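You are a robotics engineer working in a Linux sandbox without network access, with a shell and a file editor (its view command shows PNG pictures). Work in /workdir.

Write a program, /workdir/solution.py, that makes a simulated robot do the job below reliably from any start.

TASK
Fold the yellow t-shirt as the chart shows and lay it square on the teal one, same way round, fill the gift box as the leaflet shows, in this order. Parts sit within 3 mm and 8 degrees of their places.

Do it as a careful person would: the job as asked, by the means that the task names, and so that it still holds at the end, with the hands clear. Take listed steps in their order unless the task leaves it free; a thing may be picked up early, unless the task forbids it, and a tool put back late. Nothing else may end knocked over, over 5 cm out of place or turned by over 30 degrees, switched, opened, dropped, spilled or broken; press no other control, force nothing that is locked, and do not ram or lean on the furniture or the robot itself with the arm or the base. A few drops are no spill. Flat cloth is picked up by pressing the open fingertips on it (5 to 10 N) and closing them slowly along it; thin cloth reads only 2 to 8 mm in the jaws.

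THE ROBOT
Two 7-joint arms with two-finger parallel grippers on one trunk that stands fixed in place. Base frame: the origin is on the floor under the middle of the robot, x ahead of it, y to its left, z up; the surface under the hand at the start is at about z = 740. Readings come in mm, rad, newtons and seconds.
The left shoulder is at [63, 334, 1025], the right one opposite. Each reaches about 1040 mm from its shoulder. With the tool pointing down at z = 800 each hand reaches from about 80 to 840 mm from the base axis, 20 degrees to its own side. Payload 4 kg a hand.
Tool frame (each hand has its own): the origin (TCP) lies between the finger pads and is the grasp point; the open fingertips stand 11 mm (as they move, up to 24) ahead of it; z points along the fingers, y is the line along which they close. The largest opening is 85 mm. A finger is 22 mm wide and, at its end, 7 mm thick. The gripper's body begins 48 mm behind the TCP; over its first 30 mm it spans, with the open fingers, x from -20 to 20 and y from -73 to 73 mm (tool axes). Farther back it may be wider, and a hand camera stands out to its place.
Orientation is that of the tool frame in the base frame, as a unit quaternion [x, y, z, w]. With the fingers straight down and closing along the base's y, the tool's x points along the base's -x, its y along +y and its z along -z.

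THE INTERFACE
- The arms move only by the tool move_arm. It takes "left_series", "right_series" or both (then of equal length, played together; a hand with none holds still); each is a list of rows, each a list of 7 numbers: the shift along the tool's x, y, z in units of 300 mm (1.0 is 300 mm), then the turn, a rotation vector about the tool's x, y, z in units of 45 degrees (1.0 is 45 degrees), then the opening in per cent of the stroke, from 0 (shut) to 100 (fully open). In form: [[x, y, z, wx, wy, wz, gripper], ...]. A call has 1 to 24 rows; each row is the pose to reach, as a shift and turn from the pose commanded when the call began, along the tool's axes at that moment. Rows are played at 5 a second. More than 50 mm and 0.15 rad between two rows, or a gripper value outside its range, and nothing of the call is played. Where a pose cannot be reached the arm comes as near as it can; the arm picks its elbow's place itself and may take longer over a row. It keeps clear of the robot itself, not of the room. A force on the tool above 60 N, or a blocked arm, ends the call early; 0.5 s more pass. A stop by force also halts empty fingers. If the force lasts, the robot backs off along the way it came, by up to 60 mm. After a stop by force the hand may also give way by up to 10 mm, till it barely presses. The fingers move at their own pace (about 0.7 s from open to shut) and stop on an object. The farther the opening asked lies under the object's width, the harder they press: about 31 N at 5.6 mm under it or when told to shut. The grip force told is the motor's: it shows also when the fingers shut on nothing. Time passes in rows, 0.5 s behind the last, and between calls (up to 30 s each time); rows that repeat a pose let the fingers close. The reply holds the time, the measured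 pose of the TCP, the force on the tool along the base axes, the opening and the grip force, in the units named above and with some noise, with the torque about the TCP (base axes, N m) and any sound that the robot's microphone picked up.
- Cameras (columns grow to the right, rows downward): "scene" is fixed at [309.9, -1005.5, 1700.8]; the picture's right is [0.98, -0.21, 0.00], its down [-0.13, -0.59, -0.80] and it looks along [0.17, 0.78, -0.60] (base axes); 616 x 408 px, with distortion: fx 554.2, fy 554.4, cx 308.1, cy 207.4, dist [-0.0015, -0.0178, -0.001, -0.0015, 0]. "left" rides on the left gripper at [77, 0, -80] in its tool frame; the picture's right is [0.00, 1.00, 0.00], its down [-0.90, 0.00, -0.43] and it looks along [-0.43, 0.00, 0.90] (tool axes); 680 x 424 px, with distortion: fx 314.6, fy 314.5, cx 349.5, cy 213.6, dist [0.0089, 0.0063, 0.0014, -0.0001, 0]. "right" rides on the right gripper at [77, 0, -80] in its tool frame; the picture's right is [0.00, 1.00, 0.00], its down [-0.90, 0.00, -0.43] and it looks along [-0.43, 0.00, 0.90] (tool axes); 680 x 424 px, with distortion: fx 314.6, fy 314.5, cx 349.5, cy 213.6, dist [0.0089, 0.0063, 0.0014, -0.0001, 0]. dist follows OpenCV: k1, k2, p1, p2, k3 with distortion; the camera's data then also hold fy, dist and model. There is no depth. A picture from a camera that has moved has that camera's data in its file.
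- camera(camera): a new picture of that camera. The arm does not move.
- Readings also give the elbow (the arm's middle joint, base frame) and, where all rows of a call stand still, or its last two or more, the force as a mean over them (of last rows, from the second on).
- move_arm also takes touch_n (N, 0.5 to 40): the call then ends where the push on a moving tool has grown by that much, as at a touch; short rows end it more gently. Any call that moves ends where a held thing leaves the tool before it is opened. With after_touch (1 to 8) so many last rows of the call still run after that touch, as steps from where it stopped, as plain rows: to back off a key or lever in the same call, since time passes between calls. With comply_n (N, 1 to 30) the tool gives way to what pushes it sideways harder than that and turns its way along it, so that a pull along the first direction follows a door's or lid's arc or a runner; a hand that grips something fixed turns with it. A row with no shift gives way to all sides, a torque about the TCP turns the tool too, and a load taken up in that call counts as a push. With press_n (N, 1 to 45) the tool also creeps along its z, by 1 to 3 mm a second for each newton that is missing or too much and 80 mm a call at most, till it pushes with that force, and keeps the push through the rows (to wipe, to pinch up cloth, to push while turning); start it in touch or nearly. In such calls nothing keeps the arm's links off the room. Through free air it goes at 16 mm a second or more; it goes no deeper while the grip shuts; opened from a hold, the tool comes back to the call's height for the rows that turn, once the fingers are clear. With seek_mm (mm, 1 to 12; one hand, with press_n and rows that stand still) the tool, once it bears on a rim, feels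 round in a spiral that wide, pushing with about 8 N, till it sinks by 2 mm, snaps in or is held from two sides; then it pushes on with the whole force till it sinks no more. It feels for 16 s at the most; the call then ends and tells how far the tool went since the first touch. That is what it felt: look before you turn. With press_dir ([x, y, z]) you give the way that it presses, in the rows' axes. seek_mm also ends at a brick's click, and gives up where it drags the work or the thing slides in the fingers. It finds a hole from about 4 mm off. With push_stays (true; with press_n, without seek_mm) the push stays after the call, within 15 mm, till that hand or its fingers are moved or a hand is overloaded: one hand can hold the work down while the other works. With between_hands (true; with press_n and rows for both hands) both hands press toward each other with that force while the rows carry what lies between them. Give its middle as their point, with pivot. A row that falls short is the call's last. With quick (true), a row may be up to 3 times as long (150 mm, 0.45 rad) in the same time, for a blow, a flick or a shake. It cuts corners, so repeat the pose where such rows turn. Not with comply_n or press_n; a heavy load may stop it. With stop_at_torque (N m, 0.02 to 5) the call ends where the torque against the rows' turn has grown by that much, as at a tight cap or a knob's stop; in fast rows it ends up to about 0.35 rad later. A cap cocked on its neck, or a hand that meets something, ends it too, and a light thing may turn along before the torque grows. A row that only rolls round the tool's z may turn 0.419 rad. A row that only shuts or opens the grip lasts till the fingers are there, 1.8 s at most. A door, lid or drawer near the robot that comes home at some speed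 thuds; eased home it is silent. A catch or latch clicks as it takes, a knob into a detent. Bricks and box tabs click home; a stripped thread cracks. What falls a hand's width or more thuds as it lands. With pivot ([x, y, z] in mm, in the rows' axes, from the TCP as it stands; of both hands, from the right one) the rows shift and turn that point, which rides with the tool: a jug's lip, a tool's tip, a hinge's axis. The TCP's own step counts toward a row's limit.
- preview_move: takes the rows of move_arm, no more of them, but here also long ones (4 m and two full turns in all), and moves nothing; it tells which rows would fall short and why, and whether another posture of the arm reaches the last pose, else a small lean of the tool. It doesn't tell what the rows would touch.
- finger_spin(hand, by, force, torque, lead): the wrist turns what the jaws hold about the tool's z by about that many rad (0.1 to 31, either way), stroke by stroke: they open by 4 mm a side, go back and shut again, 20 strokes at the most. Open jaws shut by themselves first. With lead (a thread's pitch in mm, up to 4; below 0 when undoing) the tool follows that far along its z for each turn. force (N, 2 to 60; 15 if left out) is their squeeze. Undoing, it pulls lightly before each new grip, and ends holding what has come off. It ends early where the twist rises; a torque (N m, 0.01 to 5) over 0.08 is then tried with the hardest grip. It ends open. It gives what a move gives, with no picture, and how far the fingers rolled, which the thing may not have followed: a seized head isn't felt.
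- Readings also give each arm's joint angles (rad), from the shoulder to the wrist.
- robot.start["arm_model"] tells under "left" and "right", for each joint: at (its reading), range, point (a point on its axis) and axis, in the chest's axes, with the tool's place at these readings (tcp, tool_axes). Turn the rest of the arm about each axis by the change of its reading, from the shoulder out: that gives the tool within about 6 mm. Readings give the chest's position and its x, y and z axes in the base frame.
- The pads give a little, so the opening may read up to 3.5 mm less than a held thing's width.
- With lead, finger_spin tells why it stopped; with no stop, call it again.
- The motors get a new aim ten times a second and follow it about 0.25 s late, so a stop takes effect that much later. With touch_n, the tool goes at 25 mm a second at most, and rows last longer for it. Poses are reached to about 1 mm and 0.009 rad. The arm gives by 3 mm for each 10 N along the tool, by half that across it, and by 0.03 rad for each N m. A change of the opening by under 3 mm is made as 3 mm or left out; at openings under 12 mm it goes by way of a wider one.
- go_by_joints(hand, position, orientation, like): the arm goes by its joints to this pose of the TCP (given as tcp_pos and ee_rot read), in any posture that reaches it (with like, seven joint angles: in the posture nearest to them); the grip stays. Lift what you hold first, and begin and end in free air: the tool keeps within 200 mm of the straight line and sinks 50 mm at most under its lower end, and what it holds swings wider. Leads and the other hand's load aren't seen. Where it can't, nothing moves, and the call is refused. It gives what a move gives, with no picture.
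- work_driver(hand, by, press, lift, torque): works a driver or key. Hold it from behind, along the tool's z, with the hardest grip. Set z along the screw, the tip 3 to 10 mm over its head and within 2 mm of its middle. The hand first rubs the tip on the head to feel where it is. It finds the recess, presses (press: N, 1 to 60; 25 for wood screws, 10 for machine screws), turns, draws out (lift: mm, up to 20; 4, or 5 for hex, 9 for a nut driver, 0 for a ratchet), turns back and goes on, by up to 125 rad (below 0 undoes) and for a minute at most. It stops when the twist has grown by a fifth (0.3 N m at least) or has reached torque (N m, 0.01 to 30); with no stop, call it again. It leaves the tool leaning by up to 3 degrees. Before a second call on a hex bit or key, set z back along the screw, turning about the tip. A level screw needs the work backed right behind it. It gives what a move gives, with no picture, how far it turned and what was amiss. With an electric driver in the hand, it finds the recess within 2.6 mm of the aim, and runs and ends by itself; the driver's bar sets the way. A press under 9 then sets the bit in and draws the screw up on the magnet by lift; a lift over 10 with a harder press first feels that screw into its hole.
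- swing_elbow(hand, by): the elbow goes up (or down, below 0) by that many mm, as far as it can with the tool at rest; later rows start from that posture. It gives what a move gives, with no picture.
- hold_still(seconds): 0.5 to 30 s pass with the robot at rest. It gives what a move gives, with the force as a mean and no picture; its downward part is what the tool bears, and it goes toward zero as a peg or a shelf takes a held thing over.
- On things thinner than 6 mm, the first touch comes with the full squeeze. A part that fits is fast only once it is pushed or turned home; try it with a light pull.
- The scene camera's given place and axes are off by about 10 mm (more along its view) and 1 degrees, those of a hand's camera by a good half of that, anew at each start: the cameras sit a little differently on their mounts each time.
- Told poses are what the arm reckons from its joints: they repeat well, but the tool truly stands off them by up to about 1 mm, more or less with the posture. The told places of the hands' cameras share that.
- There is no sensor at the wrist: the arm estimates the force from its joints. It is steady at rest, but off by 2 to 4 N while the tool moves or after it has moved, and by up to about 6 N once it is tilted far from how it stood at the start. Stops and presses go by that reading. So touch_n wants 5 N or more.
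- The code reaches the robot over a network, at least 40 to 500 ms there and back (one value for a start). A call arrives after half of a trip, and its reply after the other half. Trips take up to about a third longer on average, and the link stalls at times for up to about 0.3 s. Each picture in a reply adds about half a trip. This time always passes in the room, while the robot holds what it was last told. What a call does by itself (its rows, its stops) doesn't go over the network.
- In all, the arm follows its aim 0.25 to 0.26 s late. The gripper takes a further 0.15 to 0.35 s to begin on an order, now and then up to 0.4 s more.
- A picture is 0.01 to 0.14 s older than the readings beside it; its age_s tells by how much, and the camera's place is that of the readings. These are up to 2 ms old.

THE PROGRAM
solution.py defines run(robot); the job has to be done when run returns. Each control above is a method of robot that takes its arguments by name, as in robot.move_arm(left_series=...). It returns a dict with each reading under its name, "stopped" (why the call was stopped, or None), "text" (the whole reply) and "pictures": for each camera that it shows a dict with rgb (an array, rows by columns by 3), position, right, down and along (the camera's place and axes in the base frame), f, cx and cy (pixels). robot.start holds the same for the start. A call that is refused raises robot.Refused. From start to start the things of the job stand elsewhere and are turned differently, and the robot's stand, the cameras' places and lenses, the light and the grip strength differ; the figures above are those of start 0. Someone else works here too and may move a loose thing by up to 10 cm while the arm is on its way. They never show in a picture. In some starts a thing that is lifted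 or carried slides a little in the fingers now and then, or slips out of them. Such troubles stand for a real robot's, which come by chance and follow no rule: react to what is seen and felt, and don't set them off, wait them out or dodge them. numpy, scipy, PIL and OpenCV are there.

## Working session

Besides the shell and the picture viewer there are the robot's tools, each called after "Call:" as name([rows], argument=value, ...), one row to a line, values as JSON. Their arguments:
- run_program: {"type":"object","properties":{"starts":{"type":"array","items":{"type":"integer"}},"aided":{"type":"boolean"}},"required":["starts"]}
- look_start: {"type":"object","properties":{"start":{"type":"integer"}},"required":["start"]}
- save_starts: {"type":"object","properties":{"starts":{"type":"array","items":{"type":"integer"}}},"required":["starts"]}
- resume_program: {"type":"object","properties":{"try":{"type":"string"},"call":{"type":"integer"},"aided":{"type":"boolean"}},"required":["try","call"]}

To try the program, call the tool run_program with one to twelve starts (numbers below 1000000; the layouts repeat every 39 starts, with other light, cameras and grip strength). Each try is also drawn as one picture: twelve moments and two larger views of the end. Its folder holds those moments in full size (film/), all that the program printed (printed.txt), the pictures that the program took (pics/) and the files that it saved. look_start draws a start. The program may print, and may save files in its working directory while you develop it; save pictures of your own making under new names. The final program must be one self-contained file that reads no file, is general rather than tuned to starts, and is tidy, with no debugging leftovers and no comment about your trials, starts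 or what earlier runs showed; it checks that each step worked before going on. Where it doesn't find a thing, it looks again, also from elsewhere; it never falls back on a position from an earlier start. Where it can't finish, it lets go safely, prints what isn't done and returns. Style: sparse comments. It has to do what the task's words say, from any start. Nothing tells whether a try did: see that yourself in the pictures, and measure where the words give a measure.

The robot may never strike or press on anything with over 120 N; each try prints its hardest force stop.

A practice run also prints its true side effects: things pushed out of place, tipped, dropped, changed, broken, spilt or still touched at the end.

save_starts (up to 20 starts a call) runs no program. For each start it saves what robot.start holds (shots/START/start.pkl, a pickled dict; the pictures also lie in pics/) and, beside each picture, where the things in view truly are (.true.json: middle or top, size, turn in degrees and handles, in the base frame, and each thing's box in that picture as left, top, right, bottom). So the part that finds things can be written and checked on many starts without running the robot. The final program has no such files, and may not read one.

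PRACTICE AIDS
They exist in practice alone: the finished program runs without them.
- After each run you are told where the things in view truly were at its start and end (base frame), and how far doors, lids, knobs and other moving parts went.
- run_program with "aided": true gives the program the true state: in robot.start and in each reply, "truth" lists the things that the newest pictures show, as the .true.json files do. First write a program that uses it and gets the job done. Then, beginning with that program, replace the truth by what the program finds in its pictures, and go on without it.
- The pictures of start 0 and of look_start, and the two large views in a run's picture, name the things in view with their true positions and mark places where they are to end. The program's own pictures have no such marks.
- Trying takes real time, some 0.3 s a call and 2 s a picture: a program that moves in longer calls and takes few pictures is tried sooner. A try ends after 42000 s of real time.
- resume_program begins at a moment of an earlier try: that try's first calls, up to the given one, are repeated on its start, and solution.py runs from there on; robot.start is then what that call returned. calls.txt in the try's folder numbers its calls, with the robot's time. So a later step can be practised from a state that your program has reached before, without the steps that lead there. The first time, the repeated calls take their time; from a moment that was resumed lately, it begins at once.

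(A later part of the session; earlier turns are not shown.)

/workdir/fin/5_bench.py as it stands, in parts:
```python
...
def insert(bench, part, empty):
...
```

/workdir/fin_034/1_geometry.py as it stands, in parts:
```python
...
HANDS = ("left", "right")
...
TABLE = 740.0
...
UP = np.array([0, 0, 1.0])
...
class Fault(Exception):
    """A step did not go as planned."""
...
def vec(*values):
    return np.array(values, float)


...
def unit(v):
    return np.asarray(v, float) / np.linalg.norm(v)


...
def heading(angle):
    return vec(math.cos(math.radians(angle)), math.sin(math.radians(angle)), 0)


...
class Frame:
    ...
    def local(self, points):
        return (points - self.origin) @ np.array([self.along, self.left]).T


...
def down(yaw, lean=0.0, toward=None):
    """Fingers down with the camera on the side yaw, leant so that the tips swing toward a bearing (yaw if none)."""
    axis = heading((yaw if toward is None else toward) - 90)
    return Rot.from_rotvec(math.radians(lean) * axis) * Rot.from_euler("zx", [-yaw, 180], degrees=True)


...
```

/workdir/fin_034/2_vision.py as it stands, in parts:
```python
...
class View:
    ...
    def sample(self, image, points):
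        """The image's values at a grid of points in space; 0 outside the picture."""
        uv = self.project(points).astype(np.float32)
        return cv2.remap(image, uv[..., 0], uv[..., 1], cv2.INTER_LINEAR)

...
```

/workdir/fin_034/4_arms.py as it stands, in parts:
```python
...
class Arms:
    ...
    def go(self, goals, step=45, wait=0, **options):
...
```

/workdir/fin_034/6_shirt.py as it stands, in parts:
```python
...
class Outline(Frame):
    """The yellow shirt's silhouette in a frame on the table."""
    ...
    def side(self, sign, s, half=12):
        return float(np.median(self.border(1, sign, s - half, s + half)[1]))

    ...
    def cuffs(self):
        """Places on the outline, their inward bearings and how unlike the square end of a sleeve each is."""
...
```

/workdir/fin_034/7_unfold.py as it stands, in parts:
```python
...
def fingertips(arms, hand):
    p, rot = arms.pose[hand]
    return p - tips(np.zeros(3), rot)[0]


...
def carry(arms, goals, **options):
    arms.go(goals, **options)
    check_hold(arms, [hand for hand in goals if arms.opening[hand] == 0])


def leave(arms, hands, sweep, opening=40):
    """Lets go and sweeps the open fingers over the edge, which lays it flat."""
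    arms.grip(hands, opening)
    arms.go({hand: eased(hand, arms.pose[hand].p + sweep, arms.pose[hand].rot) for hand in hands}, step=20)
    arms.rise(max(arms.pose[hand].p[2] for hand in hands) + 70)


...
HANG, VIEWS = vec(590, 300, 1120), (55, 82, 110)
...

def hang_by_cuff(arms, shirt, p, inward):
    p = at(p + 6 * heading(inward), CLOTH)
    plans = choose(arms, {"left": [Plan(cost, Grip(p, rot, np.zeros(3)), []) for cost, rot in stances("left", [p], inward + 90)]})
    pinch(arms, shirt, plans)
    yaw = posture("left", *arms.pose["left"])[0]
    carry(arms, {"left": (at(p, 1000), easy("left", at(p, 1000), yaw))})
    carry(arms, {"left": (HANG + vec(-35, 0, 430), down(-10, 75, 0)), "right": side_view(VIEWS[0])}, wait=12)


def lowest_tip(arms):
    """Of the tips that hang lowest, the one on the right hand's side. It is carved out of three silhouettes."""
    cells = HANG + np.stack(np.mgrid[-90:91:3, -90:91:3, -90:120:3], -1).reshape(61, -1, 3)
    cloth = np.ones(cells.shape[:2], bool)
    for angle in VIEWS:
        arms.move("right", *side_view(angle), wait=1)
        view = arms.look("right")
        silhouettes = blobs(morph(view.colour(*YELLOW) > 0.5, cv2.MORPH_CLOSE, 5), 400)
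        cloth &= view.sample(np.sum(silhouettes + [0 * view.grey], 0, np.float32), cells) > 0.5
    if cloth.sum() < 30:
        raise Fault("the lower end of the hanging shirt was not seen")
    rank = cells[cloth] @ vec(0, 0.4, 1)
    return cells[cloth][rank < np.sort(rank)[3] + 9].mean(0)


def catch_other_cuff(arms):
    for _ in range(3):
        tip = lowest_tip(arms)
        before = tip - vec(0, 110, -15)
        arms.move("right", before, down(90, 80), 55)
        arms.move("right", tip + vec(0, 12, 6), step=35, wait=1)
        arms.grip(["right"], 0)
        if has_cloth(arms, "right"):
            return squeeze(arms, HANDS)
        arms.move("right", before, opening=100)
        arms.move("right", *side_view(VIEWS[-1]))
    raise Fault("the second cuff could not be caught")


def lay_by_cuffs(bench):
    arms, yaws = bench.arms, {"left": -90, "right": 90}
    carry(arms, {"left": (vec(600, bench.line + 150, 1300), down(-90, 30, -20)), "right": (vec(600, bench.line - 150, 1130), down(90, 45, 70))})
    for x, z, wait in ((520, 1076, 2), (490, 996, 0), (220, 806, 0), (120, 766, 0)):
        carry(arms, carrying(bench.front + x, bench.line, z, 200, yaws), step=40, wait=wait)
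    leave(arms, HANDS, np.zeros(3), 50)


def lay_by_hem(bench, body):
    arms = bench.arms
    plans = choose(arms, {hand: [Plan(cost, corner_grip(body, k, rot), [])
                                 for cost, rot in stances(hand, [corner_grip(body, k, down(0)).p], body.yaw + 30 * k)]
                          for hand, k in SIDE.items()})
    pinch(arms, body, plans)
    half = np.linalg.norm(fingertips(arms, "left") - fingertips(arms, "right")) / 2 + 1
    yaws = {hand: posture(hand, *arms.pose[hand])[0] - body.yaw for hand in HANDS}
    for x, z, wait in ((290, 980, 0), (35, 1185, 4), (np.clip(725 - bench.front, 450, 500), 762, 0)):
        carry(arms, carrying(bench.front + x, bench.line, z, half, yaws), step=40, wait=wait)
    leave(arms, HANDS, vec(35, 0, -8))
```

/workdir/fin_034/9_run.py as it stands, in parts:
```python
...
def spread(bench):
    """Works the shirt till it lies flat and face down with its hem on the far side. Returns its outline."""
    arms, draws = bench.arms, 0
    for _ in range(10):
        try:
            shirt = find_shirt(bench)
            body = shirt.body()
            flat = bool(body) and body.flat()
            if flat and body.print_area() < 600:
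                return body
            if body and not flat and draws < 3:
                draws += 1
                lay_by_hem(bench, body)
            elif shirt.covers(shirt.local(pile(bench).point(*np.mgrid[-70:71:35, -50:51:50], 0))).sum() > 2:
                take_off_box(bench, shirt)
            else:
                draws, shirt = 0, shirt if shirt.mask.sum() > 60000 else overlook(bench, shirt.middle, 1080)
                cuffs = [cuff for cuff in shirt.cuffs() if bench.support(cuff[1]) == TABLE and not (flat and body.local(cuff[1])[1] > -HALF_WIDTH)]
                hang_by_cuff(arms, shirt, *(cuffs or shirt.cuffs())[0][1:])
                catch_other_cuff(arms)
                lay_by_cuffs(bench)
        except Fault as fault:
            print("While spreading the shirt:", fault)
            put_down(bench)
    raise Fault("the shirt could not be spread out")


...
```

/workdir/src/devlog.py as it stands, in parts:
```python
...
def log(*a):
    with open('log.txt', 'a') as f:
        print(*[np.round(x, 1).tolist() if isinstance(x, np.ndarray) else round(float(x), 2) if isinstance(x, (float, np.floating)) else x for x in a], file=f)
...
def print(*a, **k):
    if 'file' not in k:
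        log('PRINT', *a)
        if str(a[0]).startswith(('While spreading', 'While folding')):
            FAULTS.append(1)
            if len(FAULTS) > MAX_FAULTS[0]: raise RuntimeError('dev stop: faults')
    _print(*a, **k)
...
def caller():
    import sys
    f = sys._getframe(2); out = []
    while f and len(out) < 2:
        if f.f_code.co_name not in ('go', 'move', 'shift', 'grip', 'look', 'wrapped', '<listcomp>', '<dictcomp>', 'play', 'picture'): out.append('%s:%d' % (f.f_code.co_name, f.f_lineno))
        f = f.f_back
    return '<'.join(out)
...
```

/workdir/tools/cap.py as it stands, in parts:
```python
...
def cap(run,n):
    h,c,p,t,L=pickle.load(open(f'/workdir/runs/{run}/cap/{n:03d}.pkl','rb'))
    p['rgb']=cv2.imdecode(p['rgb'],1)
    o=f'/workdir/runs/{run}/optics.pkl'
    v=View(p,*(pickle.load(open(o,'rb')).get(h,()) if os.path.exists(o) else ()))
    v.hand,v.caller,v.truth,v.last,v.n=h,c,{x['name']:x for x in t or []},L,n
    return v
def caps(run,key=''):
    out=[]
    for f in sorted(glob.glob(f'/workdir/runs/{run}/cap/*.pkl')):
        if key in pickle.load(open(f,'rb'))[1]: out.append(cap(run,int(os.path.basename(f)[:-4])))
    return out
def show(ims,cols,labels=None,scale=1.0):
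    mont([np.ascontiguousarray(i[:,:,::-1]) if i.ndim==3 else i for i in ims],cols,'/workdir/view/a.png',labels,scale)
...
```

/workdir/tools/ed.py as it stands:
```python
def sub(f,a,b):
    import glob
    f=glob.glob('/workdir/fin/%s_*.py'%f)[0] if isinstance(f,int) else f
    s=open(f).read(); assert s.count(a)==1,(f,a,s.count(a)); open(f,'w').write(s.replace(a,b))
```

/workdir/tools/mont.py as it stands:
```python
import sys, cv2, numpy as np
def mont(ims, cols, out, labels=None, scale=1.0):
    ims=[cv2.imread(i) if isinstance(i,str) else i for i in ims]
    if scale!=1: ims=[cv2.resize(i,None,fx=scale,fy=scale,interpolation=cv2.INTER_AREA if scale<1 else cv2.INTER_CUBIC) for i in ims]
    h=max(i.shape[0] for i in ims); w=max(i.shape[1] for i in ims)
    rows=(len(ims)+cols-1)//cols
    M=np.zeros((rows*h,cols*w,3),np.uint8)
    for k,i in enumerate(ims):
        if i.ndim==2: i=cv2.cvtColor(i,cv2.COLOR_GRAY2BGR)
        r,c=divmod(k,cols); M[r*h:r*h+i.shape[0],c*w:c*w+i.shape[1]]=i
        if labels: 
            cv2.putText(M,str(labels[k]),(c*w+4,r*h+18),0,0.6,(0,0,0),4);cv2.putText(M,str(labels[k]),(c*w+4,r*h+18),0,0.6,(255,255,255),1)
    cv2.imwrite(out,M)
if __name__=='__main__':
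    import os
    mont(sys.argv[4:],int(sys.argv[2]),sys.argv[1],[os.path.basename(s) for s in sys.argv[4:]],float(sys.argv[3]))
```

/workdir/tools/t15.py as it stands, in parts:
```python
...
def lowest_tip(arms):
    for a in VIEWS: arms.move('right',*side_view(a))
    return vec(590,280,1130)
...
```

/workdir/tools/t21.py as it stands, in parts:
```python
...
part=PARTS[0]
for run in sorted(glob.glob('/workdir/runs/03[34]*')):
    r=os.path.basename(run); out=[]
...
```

```bash
cd /workdir && grep -v 'find_part [smw]' runs/037_start68/log.txt | cut -c1-170 | head -56; grep -n -B6 -A3 'PRINT While' runs/037_start68/log.txt | cut -c1-200; grep finger_room runs/037_start68/log.txt | uniq
```

```text
1 t82 r2 move travel:586<survey:648 | l [520.9, 165.1, 1275.8] F[-2, 1, 0] w84.8 g0 e1432 | r [519.6, -164.8, 1276.4] F[0, -2, 0] w85.2 g0 e1435
2 t82 r3 came survey:649<clear_table:861 left
3 t82 r3 came survey:649<clear_table:861 right
    find_box [719.0, -30.9, 0.0] -0.08
    find_part glasses case [559.7, 70.1, 765.0] err [-0.3, -2.9, 0.0] False 0.85
    find_part glasses case [560.3, 73.1, 765.0] err [0.3, 0.1, 0.0] False 0.88
4 t87 r6 move travel:586<take:839 | l [379.1, 540.4, 1039.6] F[0, -1, 1] w84.8 g0 e1437
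5 t90 r8 move hover:726<inspect:740 | r [559.9, 73.7, 880.7] F[0, 0, 1] w85.2 g0 e1267
6 t90 r9 came inspect:741<take:841 right
    find_part glasses case [560.2, 70.9, 765.0] err [0.2, -2.1, 0.0] False 0.89
    finger_room glasses case 38.0 8.4
7 t92 r9 move drag:831<take:844 | r [560.5, 71.2, 829.0] F[-1, 0, 2] w0.0 g36 e1251
8 t94 r11 move lower:731<drag:832 | r [560.7, 71.2, 813.6] F[0, -2, 7] w0.0 g35 e1245
9 t97 r12 move drag:833<take:844 | r [521.5, 69.1, 813.9] F[2, 0, 6] w0.0 g36 e1272
10 t98 r13 move hover:726<drag:834 | r [520.5, 68.8, 877.1] F[1, -1, -1] w0.0 g36 e1295
11 t99 r14 move hover:726<inspect:740 | r [559.4, 70.8, 876.5] F[1, -3, -1] w85.2 g0 e1266
12 t99 r14 came inspect:741<take:841 right
    find_part glasses case [518.4, 68.3, 765.0] err [-1.6, -1.7, 0.0] False 0.87
13 t101 r15 move hover:726<inspect:740 | r [517.1, 68.2, 876.7] F[1, 2, 1] w85.2 g0 e1297
14 t101 r15 came inspect:741<take:841 right
    find_part glasses case [520.1, 69.0, 765.0] err [0.1, -1.0, 0.0] False 0.89
    finger_room glasses case 38.0 48.48
    finger_room glasses case 38.0 48.48
15 t102 r16 move grasp:766<lay_flat:818 | r [518.9, 69.7, 824.3] F[0, -2, 2] w62.4 g0 e1275
16 t104 r17 move lower:731<grasp:767 | r [518.9, 69.0, 785.7] F[0, -2, 2] w62.4 g0 e1258
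17 t107 r18 move clamp:756<grasp:768 | r [518.3, 69.8, 786.0] F[1, -2, 3] w38.1 g26 e1258
18 t108 r19 move hover:726<grasp:772 | r [519.8, 69.3, 912.1] F[0, -1, 1] w38.1 g26 e1304
19 t112 r22 move hover:726<put:785 | r [396.0, -390.6, 912.7] F[0, 1, 1] w38.1 g26 e1372
20 t113 r23 move put:786<lay_flat:819 | r [395.1, -390.2, 800.3] F[-1, 2, -1] w38.1 g26 e1299
21 t115 r25 move lower:731<put:787 | r [395.5, -390.7, 789.4] F[1, 2, 1] w38.1 g26 e1290 !! stopped in row 7 (right hand): the force on the tool changed by as much as was
22 t117 r26 move let_go:777<put:788 | r [395.7, -390.6, 789.1] F[0, 0, 0] w55.9 g0 e1290
23 t118 r26 move let_go:779<put:788 | r [392.3, -411.5, 807.8] F[-1, 0, 0] w55.9 g0 e1303
24 t120 r27 move hover:726<let_go:780 | r [392.6, -410.4, 879.8] F[0, 1, 0] w55.9 g0 e1351
25 t122 r28 move hover:726<inspect:740 | r [395.8, -389.6, 879.5] F[0, -1, 2] w85.2 g0 e1424
26 t122 r28 came inspect:741<take:841 right
    find_part glasses case [394.9, -388.3, 759.0] err [-1.1, 0.7, 0.0] True 0.97
    finger_room glasses case 50.0 147.54
27 t123 r29 move grasp:766<take:847 | r [395.0, -387.9, 819.7] F[0, -1, 1] w74.0 g0 e1402
28 t125 r30 move lower:731<grasp:767 | r [394.7, -387.8, 782.2] F[-1, 0, 2] w74.0 g0 e1382
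29 t127 r31 move clamp:756<grasp:768 | r [394.7, -387.7, 782.5] F[0, -1, 1] w50.0 g27 e1382
30 t129 r32 move hover:726<grasp:772 | r [396.1, -387.3, 914.6] F[-2, 0, 0] w50.0 g26 e1432
31 t130 r33 move hover:726<put:785 | r [405.7, -349.1, 914.4] F[-1, -3, 0] w50.0 g26 e1430
32 t131 r34 move put:786<set_aside:854 | r [405.1, -349.7, 804.1] F[-1, 0, 1] w50.0 g26 e1393
33 t134 r35 move lower:731<put:787 | r [404.9, -349.3, 782.5] F[0, -1, 1] w50.0 g26 e1381
34 t135 r36 move let_go:777<put:788 | r [405.0, -349.4, 782.5] F[0, -1, 0] w68.0 g0 e1381
35 t136 r36 move let_go:779<put:788 | r [404.9, -349.7, 810.3] F[1, -1, 0] w68.0 g0 e1396
36 t137 r37 move hover:726<let_go:780 | r [405.6, -349.8, 879.4] F[-1, -2, 2] w68.0 g0 e1422
37 t138 r37 move rise:571<survey:645 | r [406.5, -349.0, 915.3] F[-1, -2, 2] w68.0 g0 e1431
38 t141 r39 move travel:586<survey:648 | l [519.4, 183.5, 1276.9] F[-1, -1, 1] w84.8 g0 e1435 | r [524.8, -143.7, 1274.0] F[-2, -1, 0] w85.2 g0 e1431
39 t141 r39 came survey:649<clear_table:861 left
40 t141 r39 came survey:649<clear_table:861 right
    find_box [719.2, -31.6, 0.0] -0.15
    find_part glasses case [403.4, -353.6, 759.0] err [-2.6, -3.6, 0.0] True 0.86
    find_part glasses case [410.3, -341.5, 765.0] err [4.3, 8.5, 6.0] False 0.45
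41 t145 r43 move travel:586<survey:648 | l [519.5, 184.4, 1276.7] F[-1, -1, 1] w84.8 g0 e1435 | r [525.2, -144.4, 1273.5] F[-2, -1, 0] w85.2 g0 e1431
42 t145 r43 came survey:649<fill_box:933 left
127-    finger_room strap tin 40 98.72
128-    finger_room strap tin 40 98.72
129-71 t192 r75 move grasp:766<take:847 | r [494.6, -226.2, 820.2] F[1, -1, 1] w63.9 g0 e1368
130-72 t194 r76 move lower:731<grasp:767 | r [495.1, -226.7, 785.9] F[1, -1, 2] w63.9 g0 e1351
131-73 t196 r77 move clamp:756<grasp:768 | r [495.1, -226.7, 785.9] F[0, -1, 2] w39.6 g22 e1351
132-74 t197 r78 move hover:726<grasp:772 | r [495.7, -227.2, 917.4] F[0, -2, 0] w33.7 g0 e1401 !! heard: thud / stopped in row 4 (right hand): the held thing left the tool; the commanded pose is now t
133:PRINT While filling the box: stopped in row 4 (right hand): the held thing left the tool; the commanded pose is now the measured one
134-75 t201 r79 move travel:586<survey:648 | l [485.3, 66.4, 1274.4] F[-2, 1, 0] w84.8 g0 e1429 | r [486.3, -276.3, 1274.0] F[-2, 0, 0] w85.2 g0 e1446
135-76 t204 r81 go_b home:578<travel:591 | l [486.7, 68.2, 1274.1] F[-1, 0, 0] w84.8 g0 e1434
136-77 t204 r82 came survey:649<fill_box:933 left
    finger_room glasses case 38.0 8.4
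    finger_room glasses case 38.0 48.48
    finger_room glasses case 50.0 147.54
    finger_room glasses case 50.0 111.15
    finger_room strap tin 40 98.72
    finger_room strap tin 40 93.83
    finger_room mist bottle 28 53.37
    finger_room wipes box 42.0 70.79
    finger_room sun stick 22 127.99
```

```bash
cd /workdir && sed -n '/^66 /,$p' runs/030_start29/log.txt | cut -c1-220 | head -50; rm -f view/a.png; cat > tools/t22.py <<'E'
import sys; a=sys.argv[1:]; sys.argv=sys.argv[:1]
sys.path.insert(0,'/workdir/tools')
from cap import *
vs=[v for v in caps('030_start29') if v.caller.startswith(('overlook','lowest'))]+[v for v in caps('034_start61') if v.caller.startswith(('overlook','lowest'))][:6]
show([v.rgb for v in vs],4,['%d %s'%(v.n,v.caller.split(':')[0]) for v in vs],0.55)
E
python3 tools/t22.py; grep -h lowest_tip\ runs/03[34]*/log.txt
```

```text
66 t143 r217 move pinch:1069<hang_by_cuff:1128 | l [602.2, 502.0, 768.9] F[0, 0, 4] w7.0 g8 e1280
67 t145 r231 move pinch:1070<hang_by_cuff:1128 | l [601.6, 501.6, 772.9] F[-1, 0, 0] w6.7 g7 e1282
68 t151 r283 move squeeze:1055<pinch:1071 | l [601.8, 501.9, 773.0] F[-1, 0, 0] w6.7 g7 e1282
69 t153 r302 move carry:1088<carry:1520 | l [601.5, 502.2, 1000.1] F[-2, 0, 0] w6.7 g6 e1355
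70 t158 r346 move carry:1088<carry:1520 | l [554.7, 300.0, 1550.1] F[0, 1, 1] w0.0 g18 e1442 | r [449.3, 210.4, 1100.0] F[-1, 0, 1] w85.1 g0 e1420 !! stopped in row 18 (left hand): the held thing left the tool; the comma
PRINT While spreading the shirt: stopped in row 18 (left hand): the held thing left the tool; the commanded pose is now the measured one
71 t159 r353 move put_down:1104<spread:1357 | l [554.5, 300.0, 1550.3] F[0, 0, 1] w38.1 g0 e1442 | r [449.3, 210.3, 1100.2] F[0, 0, 1] w38.4 g0 e1420
72 t163 r356 move travel:572<overlook:988 | l [485.4, 333.1, 1269.8] F[-1, -1, 1] w85.1 g0 e1443 | r [465.0, -67.2, 1040.0] F[-1, -1, 1] w84.8 g0 e1407
73 t163 r357 came overlook:989<find_shirt:1315 left
74 t167 r358 move travel:572<overlook:988 | l [544.3, 265.5, 979.2] F[2, 0, 1] w85.1 g0 e1429 | r [465.5, -135.0, 1040.0] F[-2, 0, 1] w84.8 g0 e1419
75 t167 r359 came overlook:989<spread:1350 left
76 preview every row is in reach
    choose ('left', 5, -56, 0)
77 t171 r361 move pinch:1061<hang_by_cuff:1128 | l [498.4, 305.6, 811.1] F[0, -1, 0] w34.6 g0 e1364
78 t171 r362 came <genexpr>:1062<pinch:1062 left
    change 0.13
79 t173 r370 move pinch:1064<hang_by_cuff:1128 | l [499.3, 305.6, 768.2] F[-1, -1, 4] w34.6 g0 e1341
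80 t176 r410 move pinch:1069<hang_by_cuff:1128 | l [499.7, 305.5, 769.2] F[-2, -1, 7] w6.1 g15 e1343
81 t177 r429 move pinch:1070<hang_by_cuff:1128 | l [498.8, 305.4, 773.4] F[-1, 0, 0] w4.8 g14 e1345
82 t180 r462 move carry:1088<carry:1520 | l [498.9, 304.7, 999.3] F[-1, -1, -1] w4.8 g13 e1417
83 t186 r522 move carry:1088<carry:1520 | l [555.3, 299.9, 1549.0] F[0, 0, 1] w3.2 g21 e1442 | r [448.7, 210.6, 1100.9] F[-2, 0, 1] w84.8 g0 e1419
84 t188 r540 move carry:1088<carry:1520 | l [554.6, 300.4, 1549.8] F[-1, -1, 0] w3.2 g21 e1442 | r [448.7, 210.6, 1100.9] F[-2, 0, 1] w84.8 g0 e1419
85 t190 r552 move lowest_tip:1139<catch_other_cuff:1151 | r [448.7, 210.6, 1100.9] F[-2, 0, 1] w84.8 g0 e1419
86 t190 r557 came lowest_tip:1140<catch_other_cuff:1151 right
87 t193 r580 move lowest_tip:1139<catch_other_cuff:1151 | r [505.3, 156.0, 1100.5] F[-1, 0, 1] w84.8 g0 e1394
88 t193 r584 came lowest_tip:1140<catch_other_cuff:1151 right
89 t196 r602 move lowest_tip:1139<catch_other_cuff:1151 | r [582.4, 133.6, 1100.2] F[-2, 1, 1] w84.8 g0 e1282
90 t196 r607 came lowest_tip:1140<catch_other_cuff:1151 right
PRINT While spreading the shirt: the lower end of the hanging shirt was not seen
```

View /workdir/view/a.png

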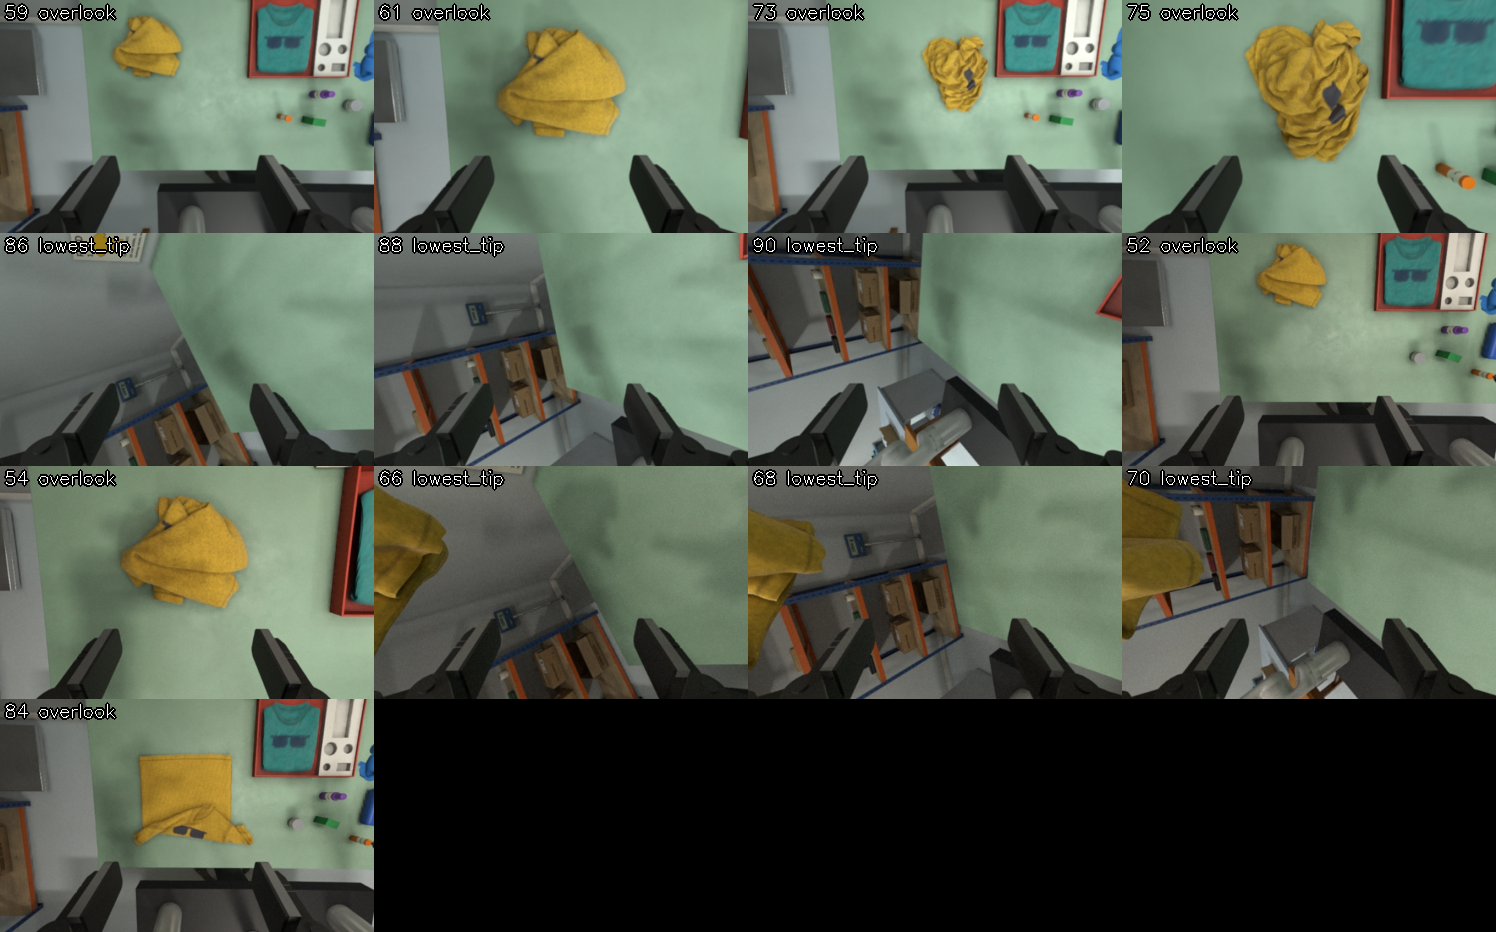

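```bash
cd /workdir && cat > tools/t22.py <<'E'
import sys; a=sys.argv[1:]; sys.argv=sys.argv[:1]
sys.path.insert(0,'/workdir/tools')
from cap import *
import re
for run in sorted(glob.glob('/workdir/runs/03[034]*')):
    r=os.path.basename(run)
    tipl=re.findall(r'    lowest_tip (\[.*?\])',open(run+'/log.txt').read())
    print(r,tipl)
    for v in caps(r,'overlook')[:4]:
        if 'spread' in v.caller:
            t=v.truth['yellow t-shirt']; o=Outline(v,t['centre'],0); c=o.cuffs()
            k=[]
            for x in c:
                if all(np.linalg.norm(x[1]-y[1])>35 for y in k): k.append(x)
            print('   cuffs',[(round(x[0],2),np.linalg.norm(np.array(t['own_corners'])[:,:2]-x[1][:2],axis=1).astype(int).tolist()) for x in k[:3]])
    for v in caps(r,'lowest_tip')[2::3]:
        t=v.truth.get('yellow t-shirt')
        if t: print('   ',np.array(t['own_corners']).astype(int).tolist(),t['neck'])
E
python3 tools/t22.py; sed -n '/hang_by_cuff/,/STEP lay_by_hem/p' runs/034_start61/log.txt | cut -c1-200
```

```text
030_start0 ['[566.8, 270.8, 1141.9]']
   cuffs [(np.float64(0.0), [76, 95, 151, 23]), (np.float64(0.07), [121, 118, 179, 69]), (np.float64(0.09), [92, 114, 117, 137])]
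    [[621, 262, 1285], [624, 328, 1132], [576, 269, 1139], [591, 299, 1545]] [660.0, 258.0, 1342.0]
030_start12 ['[562.7, 255.3, 1142.8]']
   cuffs [(np.float64(0.04), [75, 94, 151, 20]), (np.float64(0.11), [121, 117, 178, 70]), (np.float64(0.12), [91, 113, 115, 138])]
    [[632, 296, 1279], [616, 346, 1128], [579, 275, 1134], [584, 303, 1544]] [670.0, 266.0, 1342.0]
030_start23 ['[589.1, 293.0, 1130.8]']
   cuffs [(np.float64(0.02), [76, 94, 151, 19]), (np.float64(0.09), [121, 117, 178, 70]), (np.float64(0.12), [91, 113, 116, 137])]
    [[631, 273, 1279], [615, 344, 1126], [597, 296, 1127], [592, 296, 1542]] [650.0, 231.0, 1336.0]
030_start29 []
   cuffs [(np.float64(0.04), [73, 92, 148, 23]), (np.float64(0.12), [92, 115, 116, 139]), (np.float64(0.12), [121, 116, 177, 69])]
   cuffs [(np.float64(0.32), [187, 154, 65, 243]), (np.float64(0.45), [93, 104, 236, 145]), (np.float64(0.5), [131, 118, 201, 200])]
    [[590, 287, 1259], [570, 258, 1392], [546, 317, 1414], [658, 342, 1226]] [605.0, 246.0, 1334.0]
033_start29 ['[577.5, 282.3, 1121.7]']
   cuffs [(np.float64(0.04), [74, 93, 149, 22]), (np.float64(0.09), [91, 114, 116, 139]), (np.float64(0.11), [120, 116, 177, 68])]
    [[608, 262, 1268], [629, 330, 1118], [582, 284, 1117], [590, 298, 1540]] [653.0, 253.0, 1322.0]
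033_start41 ['[586.3, 284.7, 1133.1]']
   cuffs [(np.float64(0.0), [75, 94, 151, 21]), (np.float64(0.11), [92, 115, 116, 138]), (np.float64(0.12), [120, 116, 178, 69])]
    [[601, 257, 1280], [630, 317, 1128], [585, 292, 1127], [584, 303, 1539]] [634.0, 231.0, 1334.0]
033_start46 ['[575.0, 279.4, 1138.5]']
   cuffs [(np.float64(0.02), [75, 93, 150, 20]), (np.float64(0.09), [120, 116, 178, 71]), (np.float64(0.11), [91, 114, 115, 138])]
    [[635, 277, 1280], [625, 347, 1128], [586, 296, 1130], [587, 304, 1544]] [658.0, 240.0, 1340.0]
033_start48 ['[587.0, 296.2, 1140.8]', '[621.5, 291.5, 1117.6]', '[587.9, 241.1, 1097.8]']
   cuffs [(np.float64(0.0), [76, 94, 151, 18]), (np.float64(0.11), [121, 117, 178, 71]), (np.float64(0.11), [90, 113, 114, 137])]
    [[656, 289, 1285], [596, 357, 1131], [601, 306, 1138], [586, 301, 1543]] [642.0, 223.0, 1348.0]
    [[627, 297, 1106], [554, 299, 1271], [571, 278, 1532], [588, 370, 1132]] [636.0, 244.0, 1339.0]
    [[590, 385, 1270], [618, 307, 1107], [578, 240, 1096], [617, 290, 1527]] [557.0, 341.0, 1291.0]
033_start62 ['[570.2, 257.1, 1141.7]']
   cuffs [(np.float64(0.02), [76, 94, 151, 20]), (np.float64(0.1), [91, 113, 115, 138]), (np.float64(0.12), [121, 117, 178, 71])]
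    [[620, 266, 1285], [637, 322, 1133], [567, 277, 1137], [589, 296, 1543]] [649.0, 243.0, 1339.0]
033_start74 ['[583.6, 283.9, 1143.4]']
   cuffs [(np.float64(0.02), [77, 94, 152, 19]), (np.float64(0.12), [91, 114, 116, 137]), (np.float64(0.14), [121, 117, 179, 70])]
    [[633, 269, 1286], [614, 353, 1133], [593, 294, 1135], [589, 294, 1544]] [663.0, 242.0, 1348.0]
034_start44 ['[581.2, 263.8, 1139.1]']
   cuffs [(np.float64(0.0), [73, 92, 149, 20]), (np.float64(0.08), [92, 115, 115, 140]), (np.float64(0.2), [119, 115, 176, 69])]
    [[628, 261, 1287], [619, 350, 1133], [585, 256, 1139], [586, 301, 1542]] [659.0, 260.0, 1346.0]
034_start54 ['[585.2, 278.6, 1129.8]']
   cuffs [(np.float64(0.0), [76, 94, 151, 20]), (np.float64(0.11), [121, 116, 178, 70]), (np.float64(0.11), [91, 114, 116, 137])]
    [[602, 248, 1274], [636, 324, 1123], [587, 287, 1123], [590, 306, 1535]] [618.0, 208.0, 1333.0]
034_start61 ['[575.7, 260.2, 1141.9]']
   cuffs [(np.float64(0.0), [75, 93, 150, 19]), (np.float64(0.09), [120, 116, 177, 70]), (np.float64(0.11), [92, 114, 115, 138])]
    [[627, 269, 1287], [611, 347, 1132], [584, 261, 1140], [585, 301, 1544]] [664.0, 273.0, 1344.0]
034_start63 ['[564.8, 265.5, 1136.1]']
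   cuffs [(np.float64(0.0), [76, 93, 151, 19]), (np.float64(0.09), [91, 114, 116, 139]), (np.float64(0.11), [122, 117, 178, 70])]
    [[613, 262, 1279], [635, 323, 1128], [562, 277, 1132], [586, 303, 1537]] [653.0, 253.0, 1333.0]
034_start67 ['[578.6, 277.7, 1142.2]']
   cuffs [(np.float64(0.02), [76, 95, 152, 20]), (np.float64(0.11), [92, 115, 117, 138]), (np.float64(0.16), [122, 118, 179, 71])]
    [[603, 260, 1287], [633, 312, 1137], [577, 282, 1138], [589, 302, 1537]] [642.0, 242.0, 1344.0]
034_start68 ['[572.4, 259.1, 1147.0]']
   cuffs [(np.float64(0.0), [76, 94, 152, 19]), (np.float64(0.1), [91, 114, 116, 139]), (np.float64(0.12), [122, 118, 179, 70])]
    [[621, 272, 1289], [628, 336, 1137], [582, 262, 1144], [592, 298, 1547]] [664.0, 263.0, 1349.0]
56 t105 r87 move pinch:1091<hang_by_cuff:1157 | l [618.6, 354.0, 811.2] F[0, 1, -1] w34.3 g0 e1311
57 t105 r88 came <genexpr>:1092<pinch:1092 left
    change 0.09
58 t107 r99 move nip:1078<pinch:1094 | l [618.8, 354.0, 767.1] F[0, -2, 3] w34.3 g0 e1289
59 t113 r224 move nip:1083<pinch:1094 | l [619.3, 353.8, 767.9] F[0, 0, 4] w7.6 g6 e1290
60 t114 r249 move nip:1084<pinch:1094 | l [618.1, 353.9, 772.0] F[-1, 0, -1] w7.3 g6 e1292
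61 t116 r282 move squeeze:1073<nip:1085 | l [618.3, 353.9, 772.4] F[-1, 0, -2] w5.6 g29 e1292
62 t118 r330 move carry:1117<carry:1549 | l [618.6, 353.4, 1000.8] F[0, 1, 0] w5.6 g28 e1364
63 t123 r428 move carry:1117<carry:1549 | l [554.7, 299.9, 1549.9] F[0, -1, 0] w5.6 g28 e1442 | r [449.0, 210.8, 1100.6] F[1, -1, -1] w85.1 g0 e1419
64 t124 r449 move carry:1117<carry:1549 | l [554.7, 299.9, 1549.9] F[0, -1, 0] w5.6 g28 e1442 | r [449.0, 210.8, 1100.6] F[1, -1, -1] w85.1 g0 e1419
65 t125 r472 move lowest_tip:1168<catch_other_cuff:1180 | r [449.0, 210.8, 1100.6] F[1, -1, -1] w85.1 g0 e1419
66 t125 r477 came lowest_tip:1169<catch_other_cuff:1180 right
67 t128 r521 move lowest_tip:1168<catch_other_cuff:1180 | r [505.2, 156.3, 1100.6] F[0, -2, -1] w85.1 g0 e1394
68 t128 r528 came lowest_tip:1169<catch_other_cuff:1180 right
69 t130 r555 move lowest_tip:1168<catch_other_cuff:1180 | r [581.9, 133.2, 1100.5] F[0, -2, 0] w85.1 g0 e1281
70 t130 r559 came lowest_tip:1169<catch_other_cuff:1180 right
    lowest_tip [575.7, 260.2, 1141.9] [[611, 347, 1132], [584, 261, 1140]]
71 t134 r601 move catch_other_cuff:1182<spread:1382 | r [576.2, 150.0, 1158.0] F[2, -2, -1] w47.2 g0 e1180
72 t136 r621 move catch_other_cuff:1183<spread:1382 | r [575.7, 272.3, 1147.6] F[1, -1, -1] w47.2 g0 e1175
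73 t139 r655 move catch_other_cuff:1184<spread:1382 | r [575.6, 272.3, 1147.8] F[1, -2, -1] w2.0 g40 e1176
74 t142 r700 move carry:1117<carry:1549 | l [599.8, 400.5, 1299.7] F[0, -1, 0] w5.3 g26 e1423 | r [599.8, 100.0, 1130.7] F[0, -2, -2] w2.0 g40 e1343
75 t144 r734 move carry:1117<carry:1549 | l [756.7, 451.1, 1098.6] F[1, 1, 1] w5.3 g26 e1318 | r [752.7, 41.5, 1095.1] F[1, -1, 0] w2.0 g40 e1308
76 t146 r775 move carry:1117<carry:1549 | l [731.4, 452.2, 1020.1] F[-1, -1, -1] w5.3 g25 e1276 | r [725.9, 42.4, 1017.5] F[-1, -1, -1] w2.0 g40 e1282
77 t149 r834 move carry:1117<carry:1549 | l [465.0, 452.4, 830.7] F[-1, -2, 1] w5.0 g25 e1375 | r [464.9, 47.3, 830.7] F[1, -2, -1] w2.0 g40 e1299
78 t150 r870 move carry:1117<carry:1549 | l [364.5, 452.5, 790.1] F[0, -1, 0] w5.0 g25 e1385 | r [364.5, 46.7, 790.2] F[-1, 0, 0] w2.0 g40 e1320
79 t152 r899 move leave:1123<lay_by_cuffs:1197 | l [364.6, 452.4, 790.6] F[-1, -2, 0] w42.9 g0 e1385 | r [364.9, 46.8, 790.2] F[0, -1, -1] w41.9 g0 e1320
80 t153 r901 move leave:1124<lay_by_cuffs:1197 | l [364.6, 452.4, 790.5] F[0, -2, 0] w42.9 g0 e1385 | r [364.8, 46.8, 790.1] F[0, -1, -1] w41.9 g0 e1320
81 t154 r902 move rise:563<leave:1125 | l [365.1, 452.2, 860.5] F[1, -1, -2] w42.9 g0 e1417 | r [365.4, 47.4, 859.9] F[-1, -2, -2] w41.9 g0 e1348
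82 t158 r905 move travel:578<overlook:1004 | l [486.1, 249.7, 1270.5] F[0, 1, 1] w85.1 g0 e1442 | r [465.0, -150.5, 1041.1] F[-1, -1, -2] w85.1 g0 e1414
83 t160 r906 go_b home:570<travel:583 | r [465.0, -150.4, 1040.2] F[0, -1, 1] w85.1 g0 e1421
84 t160 r907 came overlook:1005<find_shirt:1344 left
STEP lay_by_hem call 84
```

```bash
cd /workdir && cat > tools/t23.py <<'E'
import sys; a=sys.argv[1:]; sys.argv=sys.argv[:1]
sys.path.insert(0,'/workdir/tools')
from cap import *
import re
ims=[]
for run in sorted(glob.glob('/workdir/runs/03[34]*')):
    r=os.path.basename(run)
    n=int(re.findall(r'STEP lay_by_hem call (\d+)',open(run+'/log.txt').read())[0])
    v=cap(r,n); t=v.truth['yellow t-shirt']; o=Outline(v,t['centre'],0); c=o.cuffs(); k=[]
    for x in c:
        if all(np.linalg.norm(x[1]-y[1])>45 for y in k): k.append(x)
    im=v.sample(v.rgb,o.grid).copy()
    for x in k[:4]:
        s,tt=o.local(x[1])+400; d=heading(x[2])*25
        cv2.arrowedLine(im,(int(tt),int(s)),(int(tt+d[1]),int(s+d[0])),(255,0,0),2); cv2.putText(im,'%.2f'%x[0],(int(tt)-20,int(s)-12),0,0.8,(0,0,255),2)
    ims.append(im[200:620,100:700])
show(ims,4,None,0.6)
E
rm -f view/a.png; python3 tools/t23.py
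```

```text
(no output)
```

View /workdir/view/a.png

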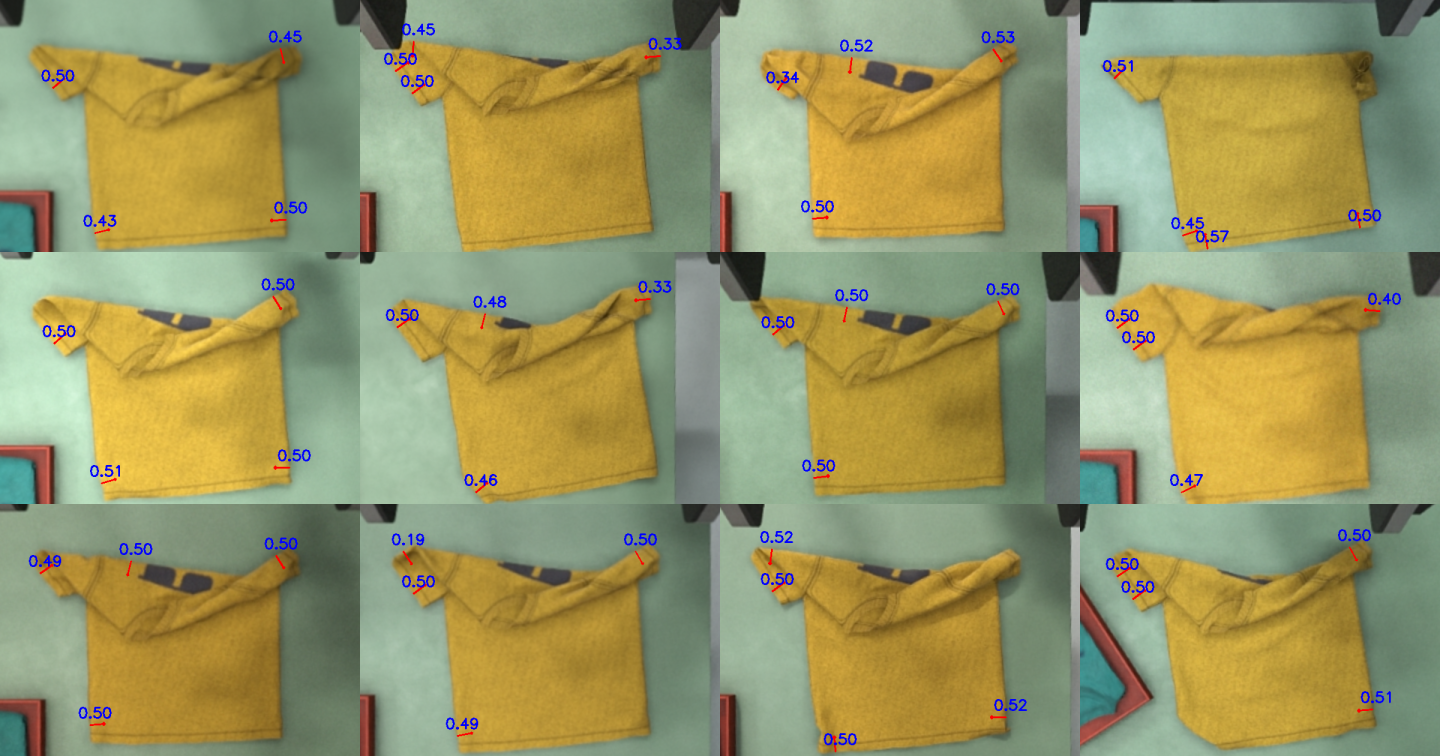

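```bash
cd /workdir && python3 - <<'E'
exec(open('/workdir/tools/ed.py').read())
sub(7,'''    """Of the tips that hang lowest, the one on the right hand's side. It is carved out of three silhouettes."""''',
'''    """Of the tips that hang lowest, the one on the right hand's side, carved out of three silhouettes; or None."""''')
sub(7,'''        cloth &= view.sample(np.sum(silhouettes + [0 * view.grey], 0, np.float32), cells) > 0.5
    if cloth.sum() < 30:
        raise Fault("the lower end of the hanging shirt was not seen")
''','''        cloth &= view.sample(np.sum(silhouettes + [0 * view.grey], 0, np.float32), cells) > 0.5
        if cloth.sum() < 30:
            return None
''')
sub(7,'''def catch_other_cuff(arms):
    for _ in range(3):
        tip = lowest_tip(arms)
''','''def catch_tip(arms):
    for _ in range(5):
        tip = lowest_tip(arms)
        if tip is None:
            if arms.pose["left"].p[2] < HANG[2] + 280:
                break
            carry(arms, {"left": (arms.pose["left"].p - 90 * UP,)}, wait=6)
            continue
''')
sub(7,'"the second cuff could not be caught"','"the lower end of the hanging shirt could not be caught"')
sub(7,'''def lay_by_cuffs(bench):
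    arms, yaws = bench.arms, {"left": -90, "right": 90}
    carry(arms, {"left": (vec(600, bench.line + 150, 1300), down(-90, 30, -20)), "right": (vec(600, bench.line - 150, 1130), down(90, 45, 70))})
''','''def lay_by_tips(bench):
    """Draws the shirt out over the table between the hands. Returns where the right one let go."""
    arms, yaws = bench.arms, {"left": -90, "right": 90}
    half = float(np.clip(np.linalg.norm(fingertips(arms, "left") - fingertips(arms, "right")) / 2 + 3, 135, 200))
    carry(arms, {"left": (vec(600, bench.line + 0.75 * half, 1130 + 0.85 * half), down(-90, 30, -20)),
                 "right": (vec(600, bench.line - 0.75 * half, 1130), down(90, 45, 70))})
''')
sub(7,"z, 200, yaws), step=40, wait=wait)\n    leave(arms, HANDS, np.zeros(3), 50)\n","z, half, yaws), step=40, wait=wait)\n    leave(arms, HANDS, np.zeros(3), 50)\n    return vec(bench.front + x, bench.line - half - 15, TABLE)\n")
sub(7,"def hang_by_cuff(","def hang_up(")
sub(9,"    arms, draws = bench.arms, 0\n","    arms, draws, tip = bench.arms, 0, None\n")
sub(9,'''                draws += 1
''','''                draws, tip = draws + 1, None
''')
sub(9,'''                hang_by_cuff(arms, shirt, *(cuffs or shirt.cuffs())[0][1:])
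                catch_other_cuff(arms)
                lay_by_cuffs(bench)
''','''                if tip is not None:
                    cuffs, tip = sorted(cuffs, key=lambda cuff: np.linalg.norm(cuff[1] - tip - 60 * unit(tip - shirt.middle))), None
                hang_up(arms, shirt, *(cuffs or shirt.cuffs())[0][1:])
                catch_tip(arms)
                tip = lay_by_tips(bench)
''')
sub(9,"shirt if shirt.mask.sum() > 60000 else","shirt if np.ptp(shirt.edge, axis=0).max() > 330 else")
E
cat tools/t15.py | head -70; grep -n -E 'PRINT|STEP|sides|hang_by_cuff.*pinch|pinch.*hang_by' runs/033_start48/log.txt | cut -c1-250
```

```text
# the whole cloth pipeline on canned pictures
exec(open('/workdir/tools/mock.py').read())
import re
Outline.change=lambda *a:0
crease=lambda *a:None
def lowest_tip(arms):
    for a in VIEWS: arms.move('right',*side_view(a))
    return vec(590,280,1130)
_ov=overlook; _ch=choose; CH=[]
def choose(*a):
    r=_ch(*a); CH.append(' '.join('%s%d/%d'%(h[0],posture(h,p.grip.p,p.grip.rot)[0],round(math.degrees(np.linalg.norm(posture(h,p.grip.p,p.grip.rot)[1])))) for h,p in r.items())); return r
def test(run,bx,by,dx=0,dy=0,quiet=True):
    L=open(f'/workdir/runs/{run}/log.txt').read()
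    front,line=[float(x) for x in re.search(r'front (\S+) end \S+ line (\S+)',L).groups()]
    m,arms,b=world(bx,by,quiet); ns=[v.n for v in caps(run,'overlook')]
    arms.optics=pickle.load(open(f'/workdir/runs/{run}/optics.pkl','rb'))
    seq=iter(enumerate(ns)); CH.clear()
    def overlook(bench,*a,**k):
        i,n=next(seq)
        m.pic=moved(raw(run,n),vec(b.front-front+(i>2)*(dx+np.clip(725-b.front,450,500)-485),b.line-line+dy,0)); return _ov(bench,*a,**k)
    globals()['overlook']=overlook
    try: fold_shirt(b)
    except Fault as f: CH.append('FAULT '+str(f))
    print(bx,by,dx,dy,' | '.join(CH[1:]))
if __name__=='__main__':
    for bx,bys in ((670,(-380,-30)),(720,(-30,)),(770,(-280,-80))):
        for by in bys:
            test('030_start12',bx,by); test('030_start0',bx,by,15,15)
127:75 t149 r128 move pinch:1075<hang_by_cuff:1140 | l [552.3, 431.3, 811.3] F[0, 0, 1] w33.6 g0 e1340
160:105 t215 r987 move pinch:1075<hang_by_cuff:1140 | l [324.2, 88.2, 812.4] F[0, 1, 1] w33.9 g0 e1394
193:135 t275 r1635 move pinch:1075<hang_by_cuff:1140 | l [597.0, 152.8, 811.5] F[1, 1, 2] w33.6 g0 e1303
200:141 t291 r1829 move pinch:1081<hang_by_cuff:1140 | l [596.6, 153.4, 772.3] F[0, 1, 2] w34.5 g0 e1285
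201:142 t292 r1831 move pinch:1082<hang_by_cuff:1140 | l [594.2, 156.8, 791.4] F[0, -1, 0] w34.5 g0 e1296
229:STEP lay_by_hem call 168
230:   sides ?
251:STEP fold_side call 185
252:   sides [[150, -143], [202, -203], [164, -162], [161, -161], [162, -161]] ends -217.0 220.0 area 142783 [530.0, 280.6, 0.0] -0.91 [[741, 438, 742], [741, 127, 742], [437, 103, 741], [415, 452, 741], [322, 285, 742]] 771.0 0.94
279:STEP fold_side call 204
280:   sides [[88, -140], [86, -201], [86, -159], [82, -157], [80, -157]] ends -216.0 219.0 area 105676 [530.0, 280.6, 0.0] -0.91 [[736, 288, 758], [741, 129, 742], [438, 103, 741], [410, 322, 754], [322, 286, 742]] 782.0 0.71
314:STEP fold_hem call 228
315:   sides [[87, -84], [84, -80], [85, -77], [81, -76], [80, -74]] ends -215.0 222.0 area 69440 [530.0, 280.6, 0.0] -0.91 [[737, 290, 757], [743, 281, 763], [423, 256, 760], [411, 321, 754], [323, 285, 742]] 782.0 0.48
333:STEP turn_over call 242
334:   sides [[89, -83], [88, -79], [88, -78]] ends -212.0 4.0 area 34736 [530.0, 280.6, 0.0] -0.91 [[341, 300, 745], [333, 286, 744], [425, 261, 758], [414, 322, 751], [327, 286, 742]] 784.0 0.25
541:PRINT Done.
```

```bash
cd /workdir && rm -f view/a.png; python3 tools/cap.py 033_start48 3 0.75 overlook; python3 - <<'E'
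import sys; sys.path.insert(0,'/workdir/tools')
from cap import *
for v in caps('033_start48','overlook')[:6]:
    t=v.truth['yellow t-shirt']; print(v.n,np.array(t['own_corners']).astype(int).tolist(),t['neck'])
E
```

```text
71 [[578, 365, 750], [606, 361, 741], [613, 298, 741], [566, 440, 741]] [665.0, 383.0, 743.0]
73 [[578, 365, 750], [606, 361, 741], [613, 298, 741], [566, 440, 741]] [665.0, 383.0, 743.0]
103 [[594, 298, 742], [377, 61, 742], [362, 60, 748], [366, 476, 746]] [484.0, 258.0, 760.0]
133 [[348, 56, 743], [472, 219, 749], [372, 446, 741], [666, 165, 743]] [603.0, 408.0, 759.0]
168 [[621, 518, 742], [659, 211, 742], [355, 69, 744], [399, 490, 762]] [447.0, 300.0, 742.0]
183 [[741, 438, 742], [741, 127, 742], [437, 103, 741], [415, 452, 741]] [322.0, 285.0, 742.0]
```

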